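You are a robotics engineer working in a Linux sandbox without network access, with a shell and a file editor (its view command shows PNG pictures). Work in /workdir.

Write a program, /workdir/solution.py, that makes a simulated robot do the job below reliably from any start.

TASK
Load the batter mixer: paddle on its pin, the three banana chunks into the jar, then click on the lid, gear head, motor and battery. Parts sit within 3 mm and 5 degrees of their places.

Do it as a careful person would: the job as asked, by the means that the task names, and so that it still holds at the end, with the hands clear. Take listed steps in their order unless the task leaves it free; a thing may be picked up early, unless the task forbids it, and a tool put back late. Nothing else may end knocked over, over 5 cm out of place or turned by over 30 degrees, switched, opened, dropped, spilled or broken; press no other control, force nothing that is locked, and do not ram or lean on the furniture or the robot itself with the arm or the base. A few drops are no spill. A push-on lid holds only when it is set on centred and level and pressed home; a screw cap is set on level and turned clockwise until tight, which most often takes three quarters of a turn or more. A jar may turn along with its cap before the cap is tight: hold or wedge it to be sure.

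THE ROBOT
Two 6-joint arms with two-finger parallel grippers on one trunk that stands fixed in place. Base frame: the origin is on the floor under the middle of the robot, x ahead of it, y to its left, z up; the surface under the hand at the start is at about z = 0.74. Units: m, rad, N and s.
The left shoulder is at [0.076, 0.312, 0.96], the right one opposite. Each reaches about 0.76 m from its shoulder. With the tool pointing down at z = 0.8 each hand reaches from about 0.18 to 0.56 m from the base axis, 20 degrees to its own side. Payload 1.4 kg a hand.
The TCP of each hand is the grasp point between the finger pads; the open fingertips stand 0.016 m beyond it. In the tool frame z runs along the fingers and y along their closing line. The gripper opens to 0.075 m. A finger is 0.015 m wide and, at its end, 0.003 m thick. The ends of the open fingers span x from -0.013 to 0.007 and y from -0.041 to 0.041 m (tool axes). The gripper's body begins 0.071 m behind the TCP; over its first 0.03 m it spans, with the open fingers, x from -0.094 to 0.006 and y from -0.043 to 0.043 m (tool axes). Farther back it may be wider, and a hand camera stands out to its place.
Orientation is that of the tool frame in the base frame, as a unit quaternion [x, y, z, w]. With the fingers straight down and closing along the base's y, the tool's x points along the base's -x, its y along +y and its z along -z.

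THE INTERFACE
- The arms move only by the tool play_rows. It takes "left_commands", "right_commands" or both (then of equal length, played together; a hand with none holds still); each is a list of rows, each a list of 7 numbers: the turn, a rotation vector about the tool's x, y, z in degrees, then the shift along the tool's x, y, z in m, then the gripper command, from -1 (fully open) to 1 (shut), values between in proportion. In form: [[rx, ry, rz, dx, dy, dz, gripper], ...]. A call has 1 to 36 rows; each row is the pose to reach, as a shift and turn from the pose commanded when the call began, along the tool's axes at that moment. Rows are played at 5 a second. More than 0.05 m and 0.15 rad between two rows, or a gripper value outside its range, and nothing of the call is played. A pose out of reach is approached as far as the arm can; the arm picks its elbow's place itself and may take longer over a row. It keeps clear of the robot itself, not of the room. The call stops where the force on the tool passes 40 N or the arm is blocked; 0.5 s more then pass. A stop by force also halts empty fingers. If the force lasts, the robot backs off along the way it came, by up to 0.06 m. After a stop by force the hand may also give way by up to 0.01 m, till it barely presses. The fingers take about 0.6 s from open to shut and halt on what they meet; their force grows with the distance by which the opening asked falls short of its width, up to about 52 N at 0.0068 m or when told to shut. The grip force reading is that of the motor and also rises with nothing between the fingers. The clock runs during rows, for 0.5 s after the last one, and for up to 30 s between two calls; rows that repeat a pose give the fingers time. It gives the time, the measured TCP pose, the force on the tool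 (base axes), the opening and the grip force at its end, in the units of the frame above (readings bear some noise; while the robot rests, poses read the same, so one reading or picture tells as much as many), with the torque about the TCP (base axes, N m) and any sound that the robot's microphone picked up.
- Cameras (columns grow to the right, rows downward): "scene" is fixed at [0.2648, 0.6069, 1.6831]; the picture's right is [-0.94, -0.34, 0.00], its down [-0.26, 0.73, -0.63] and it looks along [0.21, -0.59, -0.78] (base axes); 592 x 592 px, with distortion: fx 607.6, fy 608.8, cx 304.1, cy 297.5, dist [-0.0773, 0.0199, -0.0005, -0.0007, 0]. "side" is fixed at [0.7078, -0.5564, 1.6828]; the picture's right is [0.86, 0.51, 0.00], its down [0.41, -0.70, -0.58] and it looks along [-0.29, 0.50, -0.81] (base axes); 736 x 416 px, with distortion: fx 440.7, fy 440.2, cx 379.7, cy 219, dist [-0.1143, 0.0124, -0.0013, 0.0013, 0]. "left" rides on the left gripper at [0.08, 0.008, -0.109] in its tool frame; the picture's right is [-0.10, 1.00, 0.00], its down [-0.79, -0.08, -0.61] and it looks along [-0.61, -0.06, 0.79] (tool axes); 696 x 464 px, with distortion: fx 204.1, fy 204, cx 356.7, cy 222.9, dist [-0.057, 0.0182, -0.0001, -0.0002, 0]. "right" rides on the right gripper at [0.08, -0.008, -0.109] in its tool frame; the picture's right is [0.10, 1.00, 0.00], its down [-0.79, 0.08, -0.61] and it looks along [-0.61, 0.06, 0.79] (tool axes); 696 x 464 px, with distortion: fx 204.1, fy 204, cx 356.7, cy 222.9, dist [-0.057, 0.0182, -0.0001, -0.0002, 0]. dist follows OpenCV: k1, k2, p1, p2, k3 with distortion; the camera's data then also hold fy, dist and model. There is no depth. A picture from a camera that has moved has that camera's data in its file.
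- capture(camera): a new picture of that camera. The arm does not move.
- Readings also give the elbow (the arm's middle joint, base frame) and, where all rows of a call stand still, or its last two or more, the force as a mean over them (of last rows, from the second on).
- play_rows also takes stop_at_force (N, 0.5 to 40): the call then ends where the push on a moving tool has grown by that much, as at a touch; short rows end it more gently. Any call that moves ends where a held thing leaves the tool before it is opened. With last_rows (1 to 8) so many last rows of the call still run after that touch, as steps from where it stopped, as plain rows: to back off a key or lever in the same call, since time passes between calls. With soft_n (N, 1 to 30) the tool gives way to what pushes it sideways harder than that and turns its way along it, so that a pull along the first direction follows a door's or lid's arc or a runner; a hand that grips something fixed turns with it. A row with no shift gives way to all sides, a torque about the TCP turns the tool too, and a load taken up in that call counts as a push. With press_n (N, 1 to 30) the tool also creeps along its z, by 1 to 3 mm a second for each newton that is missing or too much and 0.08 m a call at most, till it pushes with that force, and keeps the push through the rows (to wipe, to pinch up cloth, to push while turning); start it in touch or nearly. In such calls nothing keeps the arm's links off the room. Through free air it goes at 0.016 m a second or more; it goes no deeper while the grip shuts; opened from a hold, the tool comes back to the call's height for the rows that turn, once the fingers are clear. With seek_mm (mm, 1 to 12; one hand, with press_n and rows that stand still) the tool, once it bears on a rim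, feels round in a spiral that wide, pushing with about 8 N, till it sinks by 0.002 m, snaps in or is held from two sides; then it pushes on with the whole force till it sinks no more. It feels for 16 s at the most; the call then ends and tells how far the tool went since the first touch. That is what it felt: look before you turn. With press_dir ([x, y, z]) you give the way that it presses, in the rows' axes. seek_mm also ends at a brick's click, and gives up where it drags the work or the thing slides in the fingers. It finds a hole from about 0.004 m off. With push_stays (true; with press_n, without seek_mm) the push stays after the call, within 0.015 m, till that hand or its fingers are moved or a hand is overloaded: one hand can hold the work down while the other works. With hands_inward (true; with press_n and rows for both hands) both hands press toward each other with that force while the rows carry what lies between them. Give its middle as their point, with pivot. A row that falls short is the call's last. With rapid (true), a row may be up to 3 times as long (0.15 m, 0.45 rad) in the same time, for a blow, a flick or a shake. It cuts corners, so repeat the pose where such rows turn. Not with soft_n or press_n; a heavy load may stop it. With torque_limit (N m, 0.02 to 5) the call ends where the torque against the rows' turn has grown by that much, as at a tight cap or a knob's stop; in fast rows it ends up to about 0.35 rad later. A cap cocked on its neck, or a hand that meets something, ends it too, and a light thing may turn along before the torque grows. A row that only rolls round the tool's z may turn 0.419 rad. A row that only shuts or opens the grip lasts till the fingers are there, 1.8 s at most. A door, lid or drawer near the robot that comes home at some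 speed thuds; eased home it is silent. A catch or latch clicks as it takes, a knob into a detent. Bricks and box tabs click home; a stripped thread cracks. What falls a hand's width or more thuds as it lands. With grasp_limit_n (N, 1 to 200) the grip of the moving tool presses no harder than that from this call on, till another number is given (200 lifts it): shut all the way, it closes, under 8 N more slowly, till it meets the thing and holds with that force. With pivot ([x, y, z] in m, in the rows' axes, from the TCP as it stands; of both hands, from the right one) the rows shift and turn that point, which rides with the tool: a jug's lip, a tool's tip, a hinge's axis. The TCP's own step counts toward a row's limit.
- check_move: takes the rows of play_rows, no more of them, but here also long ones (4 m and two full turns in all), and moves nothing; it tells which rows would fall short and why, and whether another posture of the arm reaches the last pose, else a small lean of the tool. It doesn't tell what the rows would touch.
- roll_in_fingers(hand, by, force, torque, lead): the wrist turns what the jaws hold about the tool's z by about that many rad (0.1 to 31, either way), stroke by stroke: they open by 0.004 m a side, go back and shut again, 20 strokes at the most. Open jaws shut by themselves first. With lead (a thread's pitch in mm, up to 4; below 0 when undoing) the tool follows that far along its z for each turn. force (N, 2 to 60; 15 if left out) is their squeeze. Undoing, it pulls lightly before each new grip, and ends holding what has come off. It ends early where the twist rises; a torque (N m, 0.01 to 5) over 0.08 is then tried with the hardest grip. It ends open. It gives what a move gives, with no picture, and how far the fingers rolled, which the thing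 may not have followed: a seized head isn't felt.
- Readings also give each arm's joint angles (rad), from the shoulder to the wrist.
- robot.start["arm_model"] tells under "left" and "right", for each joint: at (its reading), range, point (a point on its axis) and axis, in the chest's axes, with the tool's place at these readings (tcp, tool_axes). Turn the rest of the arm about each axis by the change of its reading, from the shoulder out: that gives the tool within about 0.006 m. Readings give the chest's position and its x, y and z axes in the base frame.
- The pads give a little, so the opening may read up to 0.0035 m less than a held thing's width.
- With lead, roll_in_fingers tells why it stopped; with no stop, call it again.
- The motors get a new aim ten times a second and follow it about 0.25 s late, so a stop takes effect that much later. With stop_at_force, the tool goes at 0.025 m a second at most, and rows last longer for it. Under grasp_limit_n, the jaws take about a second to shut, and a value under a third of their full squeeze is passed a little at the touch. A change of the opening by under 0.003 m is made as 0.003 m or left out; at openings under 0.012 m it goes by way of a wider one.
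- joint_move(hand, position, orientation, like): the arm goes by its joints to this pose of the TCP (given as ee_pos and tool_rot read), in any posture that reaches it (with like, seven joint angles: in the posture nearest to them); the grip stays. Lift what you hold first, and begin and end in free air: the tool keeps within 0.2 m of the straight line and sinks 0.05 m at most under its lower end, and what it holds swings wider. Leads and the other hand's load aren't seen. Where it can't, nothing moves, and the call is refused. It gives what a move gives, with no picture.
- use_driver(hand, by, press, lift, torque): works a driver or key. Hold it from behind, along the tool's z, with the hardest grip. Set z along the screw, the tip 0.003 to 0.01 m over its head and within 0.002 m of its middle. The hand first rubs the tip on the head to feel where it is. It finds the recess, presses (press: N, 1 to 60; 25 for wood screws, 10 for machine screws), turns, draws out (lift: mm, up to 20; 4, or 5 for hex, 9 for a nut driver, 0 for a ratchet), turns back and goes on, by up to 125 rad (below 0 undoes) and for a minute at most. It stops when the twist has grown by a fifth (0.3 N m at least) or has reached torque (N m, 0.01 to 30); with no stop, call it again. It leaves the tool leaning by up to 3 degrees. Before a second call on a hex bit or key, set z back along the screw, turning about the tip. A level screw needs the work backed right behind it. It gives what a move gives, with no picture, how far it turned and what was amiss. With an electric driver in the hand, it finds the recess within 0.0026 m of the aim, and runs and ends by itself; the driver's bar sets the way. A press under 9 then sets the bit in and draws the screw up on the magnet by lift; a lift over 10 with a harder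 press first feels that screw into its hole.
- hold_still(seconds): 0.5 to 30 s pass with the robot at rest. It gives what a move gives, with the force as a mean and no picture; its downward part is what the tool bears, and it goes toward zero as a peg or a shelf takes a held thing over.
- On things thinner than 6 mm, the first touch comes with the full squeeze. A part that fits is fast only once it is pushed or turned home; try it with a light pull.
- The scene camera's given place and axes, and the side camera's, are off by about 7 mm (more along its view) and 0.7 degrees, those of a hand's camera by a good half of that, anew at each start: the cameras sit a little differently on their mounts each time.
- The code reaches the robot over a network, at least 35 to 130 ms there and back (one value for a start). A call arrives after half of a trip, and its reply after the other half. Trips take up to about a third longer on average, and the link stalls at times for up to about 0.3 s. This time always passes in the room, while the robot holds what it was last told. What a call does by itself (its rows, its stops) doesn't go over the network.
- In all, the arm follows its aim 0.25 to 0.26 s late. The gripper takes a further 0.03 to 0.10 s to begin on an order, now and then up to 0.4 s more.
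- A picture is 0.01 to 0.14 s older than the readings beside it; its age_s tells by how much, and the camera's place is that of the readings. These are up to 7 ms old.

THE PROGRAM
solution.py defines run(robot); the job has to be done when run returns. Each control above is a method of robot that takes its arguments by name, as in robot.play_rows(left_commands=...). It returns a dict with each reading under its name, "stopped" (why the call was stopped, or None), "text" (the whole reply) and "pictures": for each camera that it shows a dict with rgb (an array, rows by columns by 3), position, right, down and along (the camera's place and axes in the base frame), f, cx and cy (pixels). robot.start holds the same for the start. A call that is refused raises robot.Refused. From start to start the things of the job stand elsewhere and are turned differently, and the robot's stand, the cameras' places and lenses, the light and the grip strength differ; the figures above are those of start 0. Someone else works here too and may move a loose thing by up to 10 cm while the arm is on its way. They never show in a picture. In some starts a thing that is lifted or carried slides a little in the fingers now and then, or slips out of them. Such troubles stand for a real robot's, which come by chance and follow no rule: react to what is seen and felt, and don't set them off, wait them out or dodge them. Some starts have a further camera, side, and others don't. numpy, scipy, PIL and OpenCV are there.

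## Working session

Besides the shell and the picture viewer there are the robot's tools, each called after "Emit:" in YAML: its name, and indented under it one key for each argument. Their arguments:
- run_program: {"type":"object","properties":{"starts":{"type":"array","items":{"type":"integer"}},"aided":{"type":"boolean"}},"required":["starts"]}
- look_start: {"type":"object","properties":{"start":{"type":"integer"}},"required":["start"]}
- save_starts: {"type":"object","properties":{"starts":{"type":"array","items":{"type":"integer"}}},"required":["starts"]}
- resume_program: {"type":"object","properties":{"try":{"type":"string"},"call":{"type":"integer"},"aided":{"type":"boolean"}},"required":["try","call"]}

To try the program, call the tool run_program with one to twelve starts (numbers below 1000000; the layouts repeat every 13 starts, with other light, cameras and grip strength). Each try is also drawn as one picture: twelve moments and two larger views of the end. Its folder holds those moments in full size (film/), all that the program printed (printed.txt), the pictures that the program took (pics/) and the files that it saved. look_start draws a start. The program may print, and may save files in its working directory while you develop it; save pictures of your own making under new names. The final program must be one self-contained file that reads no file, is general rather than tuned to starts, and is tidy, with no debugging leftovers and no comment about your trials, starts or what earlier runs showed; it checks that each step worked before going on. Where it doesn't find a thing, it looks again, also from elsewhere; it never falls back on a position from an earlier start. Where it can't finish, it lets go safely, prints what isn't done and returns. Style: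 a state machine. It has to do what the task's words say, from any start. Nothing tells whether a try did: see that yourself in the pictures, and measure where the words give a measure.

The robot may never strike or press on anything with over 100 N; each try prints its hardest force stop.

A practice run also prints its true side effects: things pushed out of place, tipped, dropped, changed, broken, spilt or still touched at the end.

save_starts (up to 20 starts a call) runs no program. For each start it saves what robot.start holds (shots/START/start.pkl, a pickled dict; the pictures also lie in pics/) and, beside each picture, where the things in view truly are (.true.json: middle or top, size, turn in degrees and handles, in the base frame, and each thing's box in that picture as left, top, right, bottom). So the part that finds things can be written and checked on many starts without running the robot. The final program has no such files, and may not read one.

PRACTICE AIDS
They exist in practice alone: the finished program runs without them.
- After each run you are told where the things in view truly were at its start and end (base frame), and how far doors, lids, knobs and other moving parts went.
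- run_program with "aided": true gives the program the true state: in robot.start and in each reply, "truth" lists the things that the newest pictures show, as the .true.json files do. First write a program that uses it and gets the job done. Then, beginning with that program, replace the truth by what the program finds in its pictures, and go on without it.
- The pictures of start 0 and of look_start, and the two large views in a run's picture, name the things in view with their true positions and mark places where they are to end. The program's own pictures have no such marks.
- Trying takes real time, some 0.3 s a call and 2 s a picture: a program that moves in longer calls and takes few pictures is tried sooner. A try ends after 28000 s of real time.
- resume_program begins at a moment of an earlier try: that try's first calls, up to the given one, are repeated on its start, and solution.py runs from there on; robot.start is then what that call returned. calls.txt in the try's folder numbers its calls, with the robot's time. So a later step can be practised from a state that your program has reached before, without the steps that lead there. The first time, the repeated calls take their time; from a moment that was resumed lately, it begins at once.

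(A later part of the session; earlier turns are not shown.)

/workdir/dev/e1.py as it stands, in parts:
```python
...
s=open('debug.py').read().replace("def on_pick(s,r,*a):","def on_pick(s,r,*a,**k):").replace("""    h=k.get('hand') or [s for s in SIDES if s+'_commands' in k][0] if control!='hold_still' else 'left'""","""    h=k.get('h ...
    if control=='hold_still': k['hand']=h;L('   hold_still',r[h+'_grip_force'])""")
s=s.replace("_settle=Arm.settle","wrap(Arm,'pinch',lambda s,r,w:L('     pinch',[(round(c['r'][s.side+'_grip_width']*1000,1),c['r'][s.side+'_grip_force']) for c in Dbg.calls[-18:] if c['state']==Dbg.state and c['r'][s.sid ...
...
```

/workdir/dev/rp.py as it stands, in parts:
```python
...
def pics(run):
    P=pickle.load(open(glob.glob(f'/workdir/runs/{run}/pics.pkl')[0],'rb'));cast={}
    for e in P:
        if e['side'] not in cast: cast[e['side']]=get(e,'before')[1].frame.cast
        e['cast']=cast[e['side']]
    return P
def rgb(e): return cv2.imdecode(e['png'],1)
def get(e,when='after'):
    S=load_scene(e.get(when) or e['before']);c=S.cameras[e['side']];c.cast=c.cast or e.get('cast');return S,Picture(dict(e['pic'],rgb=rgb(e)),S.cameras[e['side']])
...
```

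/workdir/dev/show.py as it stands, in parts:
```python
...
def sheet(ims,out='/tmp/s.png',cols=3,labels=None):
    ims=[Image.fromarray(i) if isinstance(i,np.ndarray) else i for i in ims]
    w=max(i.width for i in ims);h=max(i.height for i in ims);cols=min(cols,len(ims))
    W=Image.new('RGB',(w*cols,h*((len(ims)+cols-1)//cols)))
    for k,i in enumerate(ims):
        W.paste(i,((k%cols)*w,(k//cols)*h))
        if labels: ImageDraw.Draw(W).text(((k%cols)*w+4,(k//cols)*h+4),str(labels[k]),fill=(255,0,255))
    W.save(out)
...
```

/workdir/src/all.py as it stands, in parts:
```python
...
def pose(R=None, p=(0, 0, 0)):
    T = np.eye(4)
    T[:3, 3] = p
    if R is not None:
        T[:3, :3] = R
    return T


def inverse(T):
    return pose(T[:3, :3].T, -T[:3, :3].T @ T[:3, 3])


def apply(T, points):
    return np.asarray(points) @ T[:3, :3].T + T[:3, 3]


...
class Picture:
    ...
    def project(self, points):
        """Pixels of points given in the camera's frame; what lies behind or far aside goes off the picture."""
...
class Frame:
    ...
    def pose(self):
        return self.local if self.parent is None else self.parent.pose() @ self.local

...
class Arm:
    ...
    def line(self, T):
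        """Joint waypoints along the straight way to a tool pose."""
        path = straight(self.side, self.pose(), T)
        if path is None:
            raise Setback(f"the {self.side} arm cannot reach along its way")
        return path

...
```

```bash
cd /workdir/dev; cat > lf.py <<'E'
from rp import *
runs=['042_start%d'%i for i in (403,404,405,406,407,408,409,410,411,412,413,415)]+['038_start271']
ims=[];lab=[]
for run in runs:
    P=pics(run);tb=[t for e in P for t in e['truth'] if 'board' in t['name']][0]
    row=[]
    for e in P[:2]:
        S,p=get(e);B=S.board
        y,z=np.meshgrid(np.arange(.5,-.5,-.0025),np.arange(.26,-.03,-.0025))
        pts=np.dstack([.135+.35*z,y,z]);u=p.project(apply(inverse(p.frame.pose())@B,pts))
        im=cv2.remap(rgb(e),u.astype(np.float32),None,cv2.INTER_LINEAR)
        for k in range(-4,5): cv2.line(im,(200-k*40,108),(200-k*40,116),(0,0,255))
        row.append(im)
    ims.append(np.hstack(row));lab.append(run[4:]+' L%d'%(int(run[9:])%13))
sheet(ims,cols=2,labels=lab,path='/tmp/lf.png') if 'path' in sheet.__code__.co_varnames else (sheet(ims,cols=2,labels=lab),os.rename('/tmp/s.png','/tmp/lf.png'))
E
grep -n "def sheet" -A10 lib.py; OMP_NUM_THREADS=1 python3 lf.py
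```

```text
(no output)
```

View /tmp/lf.png

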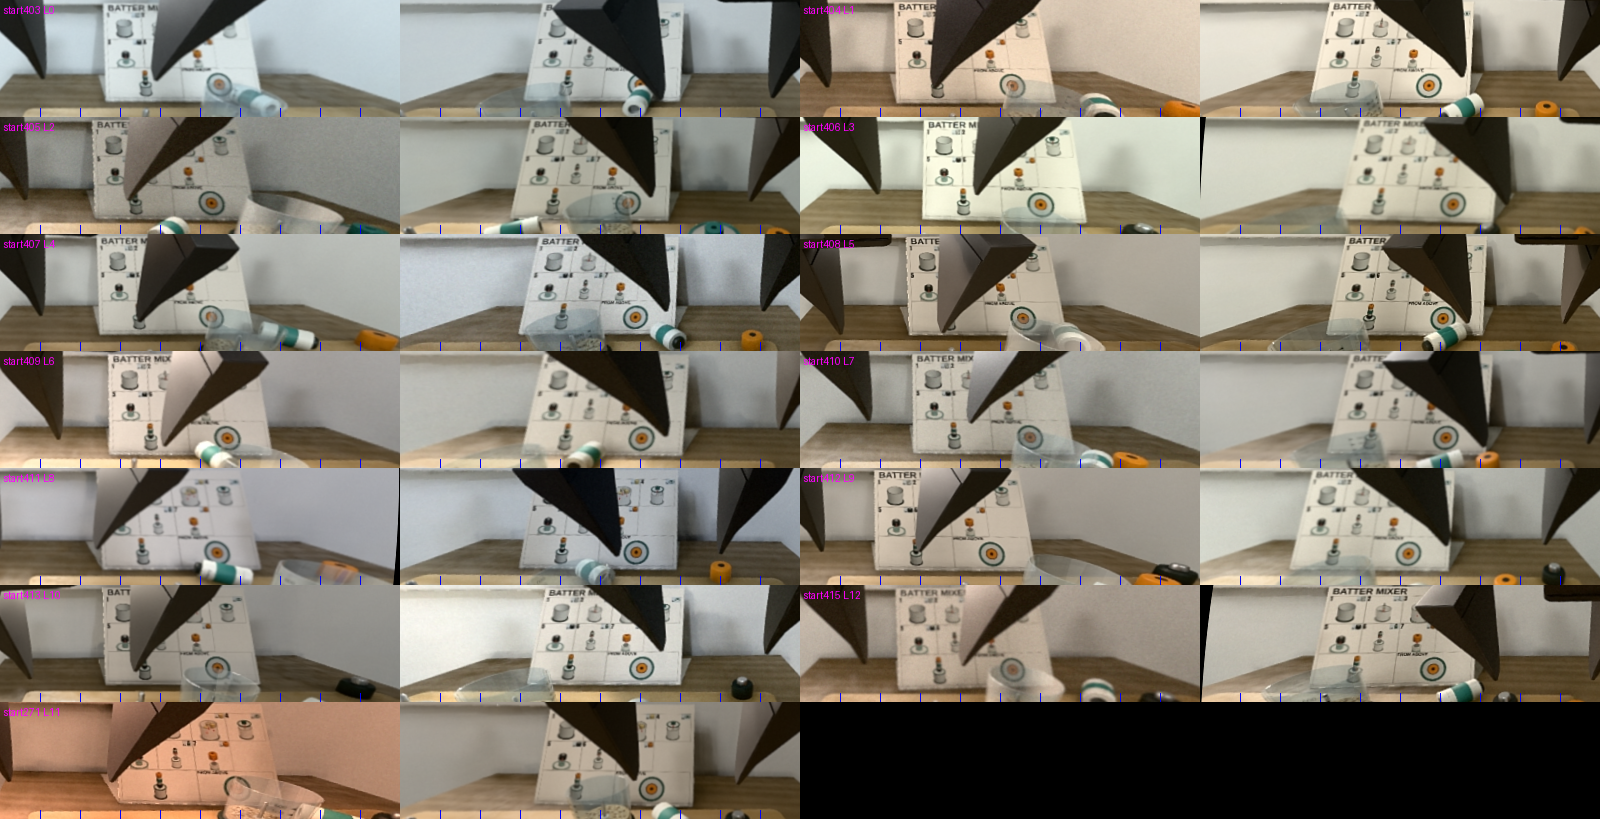

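```bash
cd /workdir; wc -l src/p*.py; cat src/p6_task.py
```

```text
   153 src/p1_math.py
   307 src/p2_shapes.py
   564 src/p3_vision.py
   251 src/p4_motion.py
   388 src/p5_plan.py
   599 src/p6_task.py
  2262 total


# ---------------------------------------------------------------- the job

STEPS = (PADDLE, CHUNK, CHUNK, CHUNK, LID, GEAR, MOTOR, BATTERY)
SEARCH_ORDER = (JAR, LID, MOTOR, BATTERY, GEAR, SAUCER, PADDLE, CHUNK)
LOOKOUTS = ((30, 0.36, 0.96, 32), (-22, 0.36, 0.96, 30), (5, 0.45, 0.95, 25), (0, 0.27, 1.0, 0), (45, 0.27, 1.0, 5),
            (-40, 0.27, 1.0, 5))
NEAR, FARTHEST = 0.33, 0.72
PRESSES, HELD_PRESS = (6, 11, 16, 20, 24, 28, 33), 14
JAR_INSIDE = np.array([(x, y, 42 * MM) for x, y in square(46 * MM, 3 * MM) if np.hypot(x, y) < 46 * MM])
ALLOWANCES = (0, 0, 1.3, -1.3, 2.5, -2.5)
MOST_SETBACKS, MOST_APPROACHES = 8, 16


class Job:
    """A state machine: each state is a method that returns the next one, or None at the end."""

    def __init__(self, robot):
        self.body = Body(robot)
        self.scene, self.arms = self.body.scene, self.body.arms
        self.arm = self.arms["left"]
        self.steps, self.drops, self.fallen, self.phantoms, self.tried = list(STEPS), [], set(), [], {}
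        self.thing = self.pick = self.origin = self.home = self.handle = None
        self.setbacks = self.approaches = self.misses = self.regrips = self.unproven = 0
        self.jar_shifted = False

    def run(self):
        state = self.survey
        while state:
            try:
                state = state()
            except (Setback, ValueError) as setback:
                print(f"Setback: {setback}")
                self.setbacks += 1
                if state == self.give_up:
                    return
                state = self.recover if self.setbacks <= MOST_SETBACKS else self.give_up

    # ------------------------------------------------------------ getting about

    @property
    def helper(self):
        return self.arms[OTHER[self.arm.side]]

    def travel(self, arm, goal):
        if abs(goal - arm.joints).max() > 2 * DEG:
            path = Room(self.scene, arm.side, arm.width).route(arm.joints, goal)
            if path is None:
                raise Setback(f"no free way for the {arm.side} arm")
            arm.follow(path, 0.5 if arm.weight else 0.8)

    def travel_to(self, arm, T):
        goal = solve_joints(arm.side, T)
        if np.isnan(goal).any():
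            raise Setback(f"out of the {arm.side} arm's reach")
        self.travel(arm, goal)

    def park(self, *arms):
        for arm in arms:
            self.travel(arm, PARKED[arm.side])

    def back_off(self):
        self.arm.go(stand_off(self.arm.pose()), pace=0.4)

    def get_clear(self):
        """Draw the hand out of where it is: straight up with a load, else backward and up."""
        arm, T = self.arm, self.arm.pose()
        room = Room(self.scene, arm.side, arm.width)
        way = UP * 60 * MM if self.holds() else (stand_off(T) - T)[:3, 3]
        paths = [straight(arm.side, T, shifted(T, share * way)) for share in (0, 0.4, 0.7, 1, 1.4, 1.8)]
        paths = [path for path in paths if path is not None]
        if paths:
            arm.follow(max(paths, key=lambda path: min(room.slack(path[-1]), 12 * MM)), 0.2)

    # ------------------------------------------------------------ finding things

    @property
    def jar(self):
        return self.scene.one(JAR)

    def loose(self, *kinds):
        return [thing for thing in self.scene.things() if thing.parent is None and thing.kind in kinds]

    def missing(self):
        wanted = self.steps + [JAR]
        return [kind for kind in SEARCH_ORDER if len(self.scene.things(kind)) < wanted.count(kind)]

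    def both_pictures(self):
        return [self.body.picture(arm.side) for arm in (self.arm, self.helper)]

    def look(self, side, but=None):
        """Take a picture, place the camera by the things at rest in it, and follow up those that have been moved."""
        picture = self.body.picture(side)
        eye = picture.frame.pose()[:3, 3]
        for thing in self.loose(*SEARCH_ORDER):
            distance = np.linalg.norm(thing.middle() - eye)
            if thing is not but and distance < SIGHT and self.scene.refit(picture, thing) == 0 and distance < NEAR:
                self.scene.find_again([picture], thing)
        return picture

    def may_lie(self, kind):
        """A test of the places where a kind of thing is to be looked for."""
        board, saucer = self.scene.board, self.scene.one(SAUCER)

        def allowed(grid):
            if kind is CHUNK and saucer and kind not in self.fallen:
                free = within(saucer.middle(), 70 * MM)(grid)
            elif board is None:
                free = grid[..., 0] < FARTHEST
            else:
                free = (grid - board[:2, 3]) @ board[:2, 0] < BOARD_SIZE[0] + 25 * MM
            for phantom in self.phantoms:
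                free = free & ~(within(phantom.middle(), 25 * MM)(grid) & (phantom.kind is kind))
            return free

        return allowed

    def dismiss(self, thing):
        """Give a sighting up; after a faint one, the thing is looked for elsewhere first."""
        self.scene.remove(thing)
        if thing.best_fit < PLAIN_SIGHT:
            self.phantoms.append(thing)

    def gather(self, pictures, kinds):
        """Look in pictures for what is missing of some kinds."""
        for kind in kinds:
            while kind in self.missing() or (kind is SAUCER and CHUNK in self.missing() and not self.scene.one(SAUCER)):
                thing = self.scene.find(pictures, kind, self.may_lie(kind), kind in self.fallen)
                if thing is None:
                    break
                for picture in pictures:
                    self.scene.refit(picture, thing)

    def search(self, kinds):
        """Look from one place after another till nothing of some kinds is missing."""
        for view in (None, *LOOKOUTS):
            for side, arm in self.arms.items():
                if not set(kinds) & set(self.missing()):
                    return
                goal = PARKED[side] if view is None else lookout(side, *view)
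                self.park(self.arms[OTHER[side]])
                if Room(self.scene, side, OPENING).slack(goal) > 10 * MM:
                    self.travel(arm, goal)
                    self.gather([self.look(side)], SEARCH_ORDER)

    # ------------------------------------------------------------ checks

    def holds(self):
        return bool(self.thing) and self.thing.parent is self.arm.tool and self.arm.grips()

    def check_hold(self, picture, doubt=1.0):
        """Measure how the thing lies in the fingers, where it may have slid or swung. Returns whether it shows."""
        scene, thing, T = self.scene, self.thing, self.arm.pose()
        if not self.holds():
            raise Setback(f"the {thing.kind.name} has left the fingers")
        saved, start, fits = scene.save(), thing.local, []
        for swing, spread in ((0, doubt), (0, 4), (15, 3), (-15, 3), (30, 3), (-30, 3), (50, 4), (-50, 4)):
            thing.local = pose(ry(swing * DEG)) @ start
            shift, tilt = spread * np.array([1.5, 0.3, 1.5]) * MM, spread * np.array([1, 2, 1]) * DEG
            scene.loosen(thing, shift, tilt, T[:3, 3], T[:3, :3])
            favour = 0.55 if swing else 0.85 if fits else 1
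            fits.append(((scene.refit(picture, thing, TRACKED) or 0) * favour, scene.save()))
            scene.restore(saved)
            if max(quality for quality, _ in fits) > (0.5 if len(fits) > 1 else 0.7):
                break
        quality, best = max(fits, key=lambda each: each[0])
        if quality:
            scene.restore(best)
        return quality > 0

    def check_jar(self, pictures):
        """Make sure of the jar's place. Returns how far it is from where it was thought to be."""
        if self.jar is None:
            raise Setback("no jar in sight")
        before = self.jar.pose()
        self.scene.loosen(self.jar, [1.5 * MM, 1.5 * MM, 0], 0)
        best = max([self.scene.refit(picture, self.jar, TRACKED) or 0 for picture in pictures])
        if best < JAR.enough and not self.scene.find_again(pictures, self.jar) and not best:
            raise Setback("the jar is not where it was")
        return np.linalg.norm((self.jar.pose() - before)[:3, 3])

    def measure(self, doubt=0.3):
        """Both cameras measure the held thing against the jar. Returns how far the jar has moved."""
        pictures = self.both_pictures()
        seen = self.check_hold(pictures[0], doubt)
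        moved, T = self.check_jar(pictures), self.arm.pose()
        self.scene.loosen(self.thing, [1.2 * MM, 0, 1.2 * MM], [0, 1.5 * DEG, 0], T[:3, 3], T[:3, :3])
        if not (self.scene.refit(pictures[1], self.thing, TRACKED) or seen):
            raise Setback(f"the {self.thing.kind.name} does not show between the fingers")
        return moved

    def jar_contents(self, picture):
        """The brightness with which the inside of the jar shows, point by point."""
        pixels = picture.project(apply(inverse(picture.frame.pose()) @ self.jar.pose(), JAR_INSIDE))
        yellow = picture.sample(picture.smooth, pixels[None])[0, :, :2].mean(axis=1)
        return np.log(yellow + 6) * picture.contains(pixels)

    def seat(self):
        return self.jar.pose() @ pose(p=UP * self.thing.kind.seat)

    def offset(self):
        """How far the thing's foot is beside and above its seat, and its tilt."""
        T = inverse(self.seat()) @ self.thing.pose()
        return np.hypot(*T[:2, 3]), T[2, 3], angle_between(T[:3, 2], UP)

    def check_seat(self, height, doubt):
        """Look for the released part at about some height over its seat. Returns whether it shows."""
        thing, pictures = self.thing, self.both_pictures()
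        self.check_jar(pictures)
        thing.local = pose(turn_between(thing.local[:3, 2], UP) @ thing.local[:3, :3], apply(self.seat(), UP * height))
        self.scene.loosen(thing, [2 * MM, 2 * MM, doubt], [2 * DEG, 2 * DEG, 6 * DEG])
        return any([self.scene.refit(picture, thing, TRACKED) for picture in pictures])

    # ------------------------------------------------------------ handling

    def tool_for(self, foot):
        """The tool pose that stands the held thing along the jar's axis, with its foot at a point."""
        T = self.thing.pose()
        return pose(turn_between(T[:3, 2], self.jar.pose()[:3, 2]) @ T[:3, :3], foot) @ inverse(self.thing.local)

    def hover(self, gap):
        """The tool pose with the held thing a gap short of entering, from which it comes to its seat level."""
        side, seat = self.arm.side, self.seat()[:3, 3]
        q = sunk(side, self.arm.line(self.tool_for(seat))[-1], seat, UP * self.thing.kind.travel)
        q[1] += gap / jacobian(side, q, seat)[2, 1]
        return forward(side, q)

    def reach_for(self, thing):
        """Bring the open fingers round a thing, looking to see that they are."""
        scene, arm = self.scene, self.arm
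        for _ in range(3):
            arm.go(thing.pose() @ self.pick.grasp, tolerance=1 * MM)
            scene.loosen(thing, [1.5 * MM, 1.5 * MM, 0], 0.3 * DEG, thing.middle())
            if not scene.refit(self.body.picture(arm.side), thing, GLIMPSED):
                raise Setback(f"the {thing.kind.name} is not between the fingers")
            if np.linalg.norm((thing.pose() @ self.pick.grasp - arm.pose())[:3, 3]) < 2.5 * MM:
                break

    def close_on(self, thing):
        """Shut the fingers on a thing, which lines its axis up between them."""
        arm, width = self.arm, 2 * thing.kind.grip_radius
        if thing.kind is CHUNK:
            arm.pinch(width - 0.3 * MM)
        else:
            arm.set_opening(0)
        if not (arm.grips() and -7 * MM < arm.width - width < 9 * MM):
            arm.set_opening(self.pick.opening)
            raise Setback(f"the fingers missed the {thing.kind.name}")
        self.scene.attach(thing, arm.tool)
        axis = thing.local[:3, 2]
        crossing = thing.local[:3, 3] - axis * (thing.local[:3, 3] @ axis)
        if arm.width < width + 1 * MM:
            between_pads = pose(turn_between(axis, axis * [1, 0, 1]), crossing * [1, 0, 1])
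            thing.local = between_pads @ shifted(thing.local, -crossing)

    def let_go(self, opening):
        self.arm.weight = 0
        self.scene.attach(self.thing, None)
        self.arm.set_opening(opening)

    def set_down(self):
        """Set the held thing down on a free place, or else where it was taken from."""
        arm, thing = self.arm, self.thing
        goal = Planner(self.scene, thing).stage_pose(arm.side) if self.jar else None
        place = self.origin if goal is None else goal @ thing.local
        self.travel_to(arm, lifted(place @ inverse(thing.local), lift_height(thing.kind)))
        self.check_hold(self.look(arm.side))
        self.lower_to(place)

    def lower_to(self, place):
        """Bring the held thing gently down on a place close by, and leave it there."""
        arm, thing, T = self.arm, self.thing, self.thing.pose()
        goal = pose(turn_between(T[:3, 2], place[:3, 2]) @ T[:3, :3], place[:3, 3]) @ inverse(thing.local)
        skin = apply(place, thing.kind.shape.skin)
        foot = np.append(skin[:, :2].mean(axis=0), skin[:, 2].min())
        arm.go(lifted(goal, 8 * MM), foot + UP * 8 * MM, 1.5 * MM)
        down = sunk(arm.side, arm.joints, thing.middle(), -UP * 11 * MM)
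        arm.glide(down, 6)
        arm.weight = 0
        arm.push(down, thing.middle(), [0.5, 0.5])
        self.let_go(OPENING)
        self.back_off()

    def move_mixer(self, place):
        """Carry the mixer by its topmost part to a place close by, and look where it has come to stand."""
        self.thing = self.jar
        self.reach_for(self.jar)
        self.jar_shifted = True
        self.close_on(self.jar)
        self.arm.weight = JAR.weight
        self.arm.go(lifted(self.arm.pose(), 10 * MM))
        self.lower_to(place)
        self.check_jar([self.body.picture(self.arm.side)])

    def next_step(self):
        self.steps.pop(0)
        self.thing, self.tried = None, {}
        self.setbacks = self.approaches = self.regrips = self.body.clicks = 0
        return self.choose

    # ------------------------------------------------------------ states

    def survey(self):
        for side, arm in self.arms.items():
            arm.hold_here()
            arm.follow([PARKED[side]])
        pictures = [self.body.picture(side) for side in SIDES]
        for side, picture in zip(SIDES, pictures):
            self.scene.align_camera(picture, side)
        self.gather(pictures, [JAR, SAUCER])
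        self.scene.find_board(pictures)
        self.gather(pictures, SEARCH_ORDER)
        self.search(SEARCH_ORDER)
        return self.choose

    def choose(self):
        if not self.steps:
            return self.finish
        kind = self.steps[0]
        if not (self.jar and self.loose(kind)):
            self.search([JAR, kind])
        if not (self.jar and self.loose(kind)):
            if self.jar and kind is CHUNK and self.unproven:
                print("A chunk that went down over the jar lies nowhere outside it.")
                self.unproven -= 1
                return self.next_step()
            self.fallen.add(kind)
            self.phantoms = []
            raise Setback(f"no {kind.name if self.jar else 'jar'} in sight")
        self.thing = min(self.loose(kind), key=lambda thing: thing.middle()[0])
        return self.approach

    def approach(self):
        scene, thing, kind = self.scene, self.thing, self.thing.kind
        self.approaches += 1
        failed = [T for setbacks, T in self.tried.items() if setbacks < self.setbacks]
        self.pick = Planner(scene, thing).pick(unlike=failed)
        if self.handle and not self.jar_shifted and (self.pick is None or self.pick.cost > CRAMPED):
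            return self.make_room
        if self.pick is None or self.approaches > MOST_APPROACHES:
            self.dismiss(thing)
            raise Setback(f"no way to take up the {kind.name}")
        arm = self.arm = self.arms[self.pick.side]
        goal = self.tried[self.setbacks] = thing.pose() @ self.pick.grasp
        middle, axis = thing.middle(), thing.pose()[:3, 2]
        self.park(self.helper)
        arm.set_opening(self.pick.opening)
        self.travel_to(arm, stand_off(goal))
        picture = self.look(arm.side, thing)
        self.thing = scene.find_again([picture], thing, kind in self.fallen)
        if self.thing is None and self.setbacks > 2 and scene.refit(picture, thing, TRACKED):
            self.thing = thing
        if self.thing is None:
            self.dismiss(thing)
            raise Setback(f"the {kind.name} is not where it was")
        if (np.linalg.norm(self.thing.middle() - middle) > 12 * MM
                or angle_between(self.thing.pose()[:3, 2], axis) > 12 * DEG
                or np.linalg.norm((arm.pose() - stand_off(goal))[:3, 3]) > 18 * MM):
            return self.approach
        pick = Planner(scene, self.thing).pick(arm.side, goal)
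        if pick is None or pick.cost > self.pick.cost + 1:
            return self.approach
        self.pick = pick
        return self.grasp

    def make_room(self):
        """Shift the mixer a little where it bars the way to the next part, and back again if it went too far."""
        shift = jar_shift(self.scene, self.thing, CRAMPED)
        if shift is None:
            self.handle = None
            return self.approach
        self.pick, self.arm = self.handle, self.arms[self.handle.side]
        self.park(self.helper)
        self.arm.set_opening(OPENING)
        self.travel_to(self.arm, stand_off(self.jar.pose() @ self.pick.grasp))
        self.check_jar([self.look(self.arm.side)])
        start = self.jar.pose()
        for _ in range(2):
            self.move_mixer(shifted(start, shift))
            if np.linalg.norm((self.jar.pose() - start)[:2, 3]) < JAR_SHIFT + 7 * MM:
                break
        return self.choose

    def grasp(self):
        scene, arm, thing, kind = self.scene, self.arm, self.thing, self.thing.kind
        self.reach_for(thing)
        self.origin = thing.pose()
        if kind is PADDLE and self.origin[2, 2] > 0.9 and not scene.one(PEG):
            scene.add(Thing(PEG, self.origin))
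        self.close_on(thing)
        arm.weight = kind.weight
        arm.go(lifted(arm.pose(), lift_height(kind)))
        self.check_hold(self.body.picture(arm.side))
        return self.carry

    def carry(self):
        if self.thing.kind is CHUNK:
            return self.drop
        goal = None if self.pick.staged else Planner(self.scene, self.thing).seat_pose(self.arm.side)
        if goal is None:
            return self.stage
        self.travel_to(self.arm, lifted(goal, clear_height(self.thing.kind)))
        return self.align

    def stage(self):
        self.set_down()
        self.fallen.add(self.thing.kind)
        return self.approach

    def drop(self):
        scene, arm, chunk = self.scene, self.arm, self.thing
        goal = drop_pose(scene, arm.side, chunk, self.drops)
        if goal is None:
            return self.stage
        place = inverse(self.jar.pose()) @ goal @ chunk.local
        self.travel_to(arm, lifted(goal, 65 * MM))
        pictures = self.both_pictures()
        self.check_hold(pictures[0])
        if self.check_jar(pictures) > 10 * MM:
            return self.drop
        before, goal = self.jar_contents(pictures[1]), self.jar.pose() @ place @ inverse(chunk.local)
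        arm.go(lifted(goal, 35 * MM), tolerance=1.5 * MM)
        arm.go(goal, tolerance=1.5 * MM)
        if not self.holds():
            raise Setback("the chunk has left the fingers")
        self.drops.append(apply(inverse(self.jar.pose()), chunk.middle()))
        self.let_go(2 * CHUNK.grip_radius + 8 * MM)
        scene.remove(chunk)
        arm.go(lifted(goal, 65 * MM))
        change = self.jar_contents(self.body.picture(self.helper.side)) - before
        if np.mean(abs(change - np.median(change)) > 0.1) > 0.05:
            return self.next_step()
        self.fallen.add(CHUNK)
        self.unproven += 1
        return self.choose

    def align(self):
        scene, arm, kind = self.scene, self.arm, self.thing.kind
        pictures = self.both_pictures()
        self.check_hold(pictures[0])
        if self.check_jar(pictures) > 15 * MM or self.offset()[2] > 12 * DEG:
            self.park(self.helper)
            return self.carry
        entry = apply(self.seat(), UP * kind.travel)
        postures = [arm.line(self.tool_for(foot))[-1] for foot in (entry, self.seat()[:3, 3])] + [arm.joints]
        view = vantage(scene, self.helper.side, entry, postures, entry - pictures[0].frame.pose()[:3, 3],
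                       26 if kind is PADDLE else 14)
        if view is not None:
            self.helper.set_opening(OPENING)
            self.travel(self.helper, view)
        foot = apply(self.seat(), UP * (clear_height(kind) - 5 * MM))
        arm.go(self.tool_for(foot), foot, 1.5 * MM)
        self.misses = 0
        return self.aim

    def aim(self):
        """Hold the thing just over its seat; after a miss, a little nearer or farther than it looks right."""
        arm = self.arm
        allowance = rz(bearing(arm.side, self.jar.middle()))[:, 0] * ALLOWANCES[self.misses] * MM
        for attempt in range(8):
            goal = shifted(self.hover(HOVER + (3 * MM if attempt == 0 else 0)), allowance)
            wanted, T = goal @ self.thing.local, self.thing.pose()
            way_down, miss = jacobian(arm.side, arm.joints, T[:3, 3])[:3, 1], (T - wanted)[:3, 3]
            miss -= way_down * miss[2] / way_down[2]
            if attempt > 1 and np.linalg.norm(miss) < 0.8 * MM and angle_between(T[:3, 2], wanted[:3, 2]) < 1.5 * DEG:
                break
            arm.go(goal, wanted[:3, 3], 0.5 * MM if attempt else 1 * MM)
            if self.measure() > 15 * MM:
                raise Setback("the jar has been moved")
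        return self.insert

    def insert(self):
        arm, kind = self.arm, self.thing.kind
        self.body.clicks, height, halts = 0, self.offset()[1], 0
        for _ in range(9):
            if height < kind.travel - 3 * MM or halts == 3:
                break
            arm.nudge(np.eye(6)[1] * 0.55 * DEG)
            before, height = height, self.offset()[1]
            halts = halts + 1 if before - height < 0.5 * MM and height < kind.travel + 2 * MM else 0
        if height > kind.travel - 2 * MM and kind is not BATTERY:
            self.misses += 1
            if self.misses == len(ALLOWANCES):
                raise Setback(f"the {kind.name} does not find its way in")
            arm.glide(arm.joints - np.eye(6)[1] * 0.8 * DEG, 3)
            return self.aim
        self.home = sunk(arm.side, arm.joints, self.thing.pose()[:3, 3], -UP * height)
        arm.glide(self.home, 2 + int(abs(height) / (2.5 * MM)))
        arm.push(self.home, self.seat()[:3, 3], [1, 1])
        self.measure()
        aside, height, _ = self.offset()
        if aside > (2.3 * MM if height > kind.travel - 3 * MM else 4 * MM):
            raise Setback(f"the {kind.name} did not go in")
        return self.press

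    def press(self):
        arm, kind, point = self.arm, self.thing.kind, self.seat()[:3, 3]
        for force in (3,) if kind is PADDLE else PRESSES:
            arm.push(self.home, point, [force - 2, force, force, force, min(force, HELD_PRESS), min(force, HELD_PRESS)])
            if self.body.clicks:
                break
        arm.weight = 0
        arm.push(self.home, point, min(force, HELD_PRESS) * np.array([0.7, 0.4, 0.2, 0.1, 0.04, 0.04]))
        if self.body.clicks:
            return self.release
        self.measure(1)
        if kind is PADDLE and self.offset()[1] < kind.travel / 2:
            return self.release
        if kind is not PADDLE and self.regrips < 2 and self.offset()[1] < kind.travel:
            return self.regrip
        arm.weight, self.regrips = kind.weight, 0
        raise Setback(f"the {kind.name} did not go home")

    def regrip(self):
        """Let a part that has not clicked, or has slipped, settle on its seat, and take hold of it anew."""
        thing, kind, grasp = self.thing, self.thing.kind, inverse(self.thing.local)
        self.regrips += 1
        self.let_go(kind.opening)
        if not self.check_seat(0 if kind is PADDLE else kind.travel / 2, 4 * MM):
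            self.scene.remove(thing)
            self.fallen.add(kind)
            raise Setback(f"the {kind.name} does not lie on its seat")
        T = thing.pose()
        self.arm.go(pose(turn_between(T[:3, 2], UP) @ T[:3, :3], T[:3, 3]) @ grasp, tolerance=0.7 * MM)
        self.close_on(thing)
        self.measure(1)
        self.misses = 0
        return self.insert

    def release(self):
        if self.body.clicks:
            self.handle = self.pick._replace(grasp=inverse(self.jar.pose()) @ self.tool_for(self.seat()[:3, 3]))
        self.let_go(self.thing.kind.opening)
        self.back_off()
        return self.inspect

    def inspect(self):
        """A part is home if it has clicked, or if it has no catch and shows in its place."""
        thing, seen = self.thing, self.check_seat(0, 2 * MM)
        if not (self.body.clicks or (seen and np.hypot(*self.offset()[:2]) < 6 * MM)):
            raise Setback(f"the {thing.kind.name} does not sit in its place")
        self.scene.join(thing)
        self.next_step()
        self.park(self.helper, self.arm)
        return self.choose

    def recover(self):
        """Get clear of whatever went wrong, and look everything over again."""
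        scene, arm, thing = self.scene, self.arm, self.thing
        if scene.board is None:
            return self.survey
        if self.setbacks > 1:
            self.fallen.update(self.steps[:1])
        known = thing in scene.things()
        aside = self.offset()[0] if known and self.jar and thing is not self.jar else np.inf
        clicked = self.body.clicks and aside < 6 * MM
        if known and thing.parent is arm.tool:
            if clicked or thing is self.jar:
                self.let_go(OPENING)
            elif not self.holds():
                if aside < 12 * MM and thing.kind is not CHUNK:
                    return self.regrip
                self.unproven += thing.kind is CHUNK and aside < JAR.shape.radius + 30 * MM
                self.fallen.add(thing.kind)
                scene.remove(thing)
                arm.weight = 0
        self.get_clear()
        self.park(self.helper, arm)
        if clicked:
            return self.inspect
        pictures = self.both_pictures()
        for each in self.loose(*SEARCH_ORDER):
            fits = [scene.refit(picture, each) for picture in pictures
                    if np.linalg.norm(each.middle() - picture.frame.pose()[:3, 3]) < SIGHT]
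            if 0 in fits and not any(fits) and not scene.find_again(pictures, each):
                scene.remove(each)
        self.gather(pictures, SEARCH_ORDER)
        self.search(SEARCH_ORDER)
        if not self.holds():
            return self.choose
        self.check_hold(self.body.picture(arm.side))
        return self.stage if self.setbacks % 3 == 0 or not self.jar else self.carry

    def finish(self):
        self.park(self.helper, self.arm)
        self.check_jar(self.both_pictures())
        print("The mixer is loaded and put together.")

    def give_up(self):
        print("Not done: " + (", ".join(kind.name for kind in self.steps) or "the last look at the mixer"))
        self.get_clear()
        if self.holds():
            self.set_down()
        self.park(self.helper, self.arm)


def run(robot):
    Job(robot).run()
```

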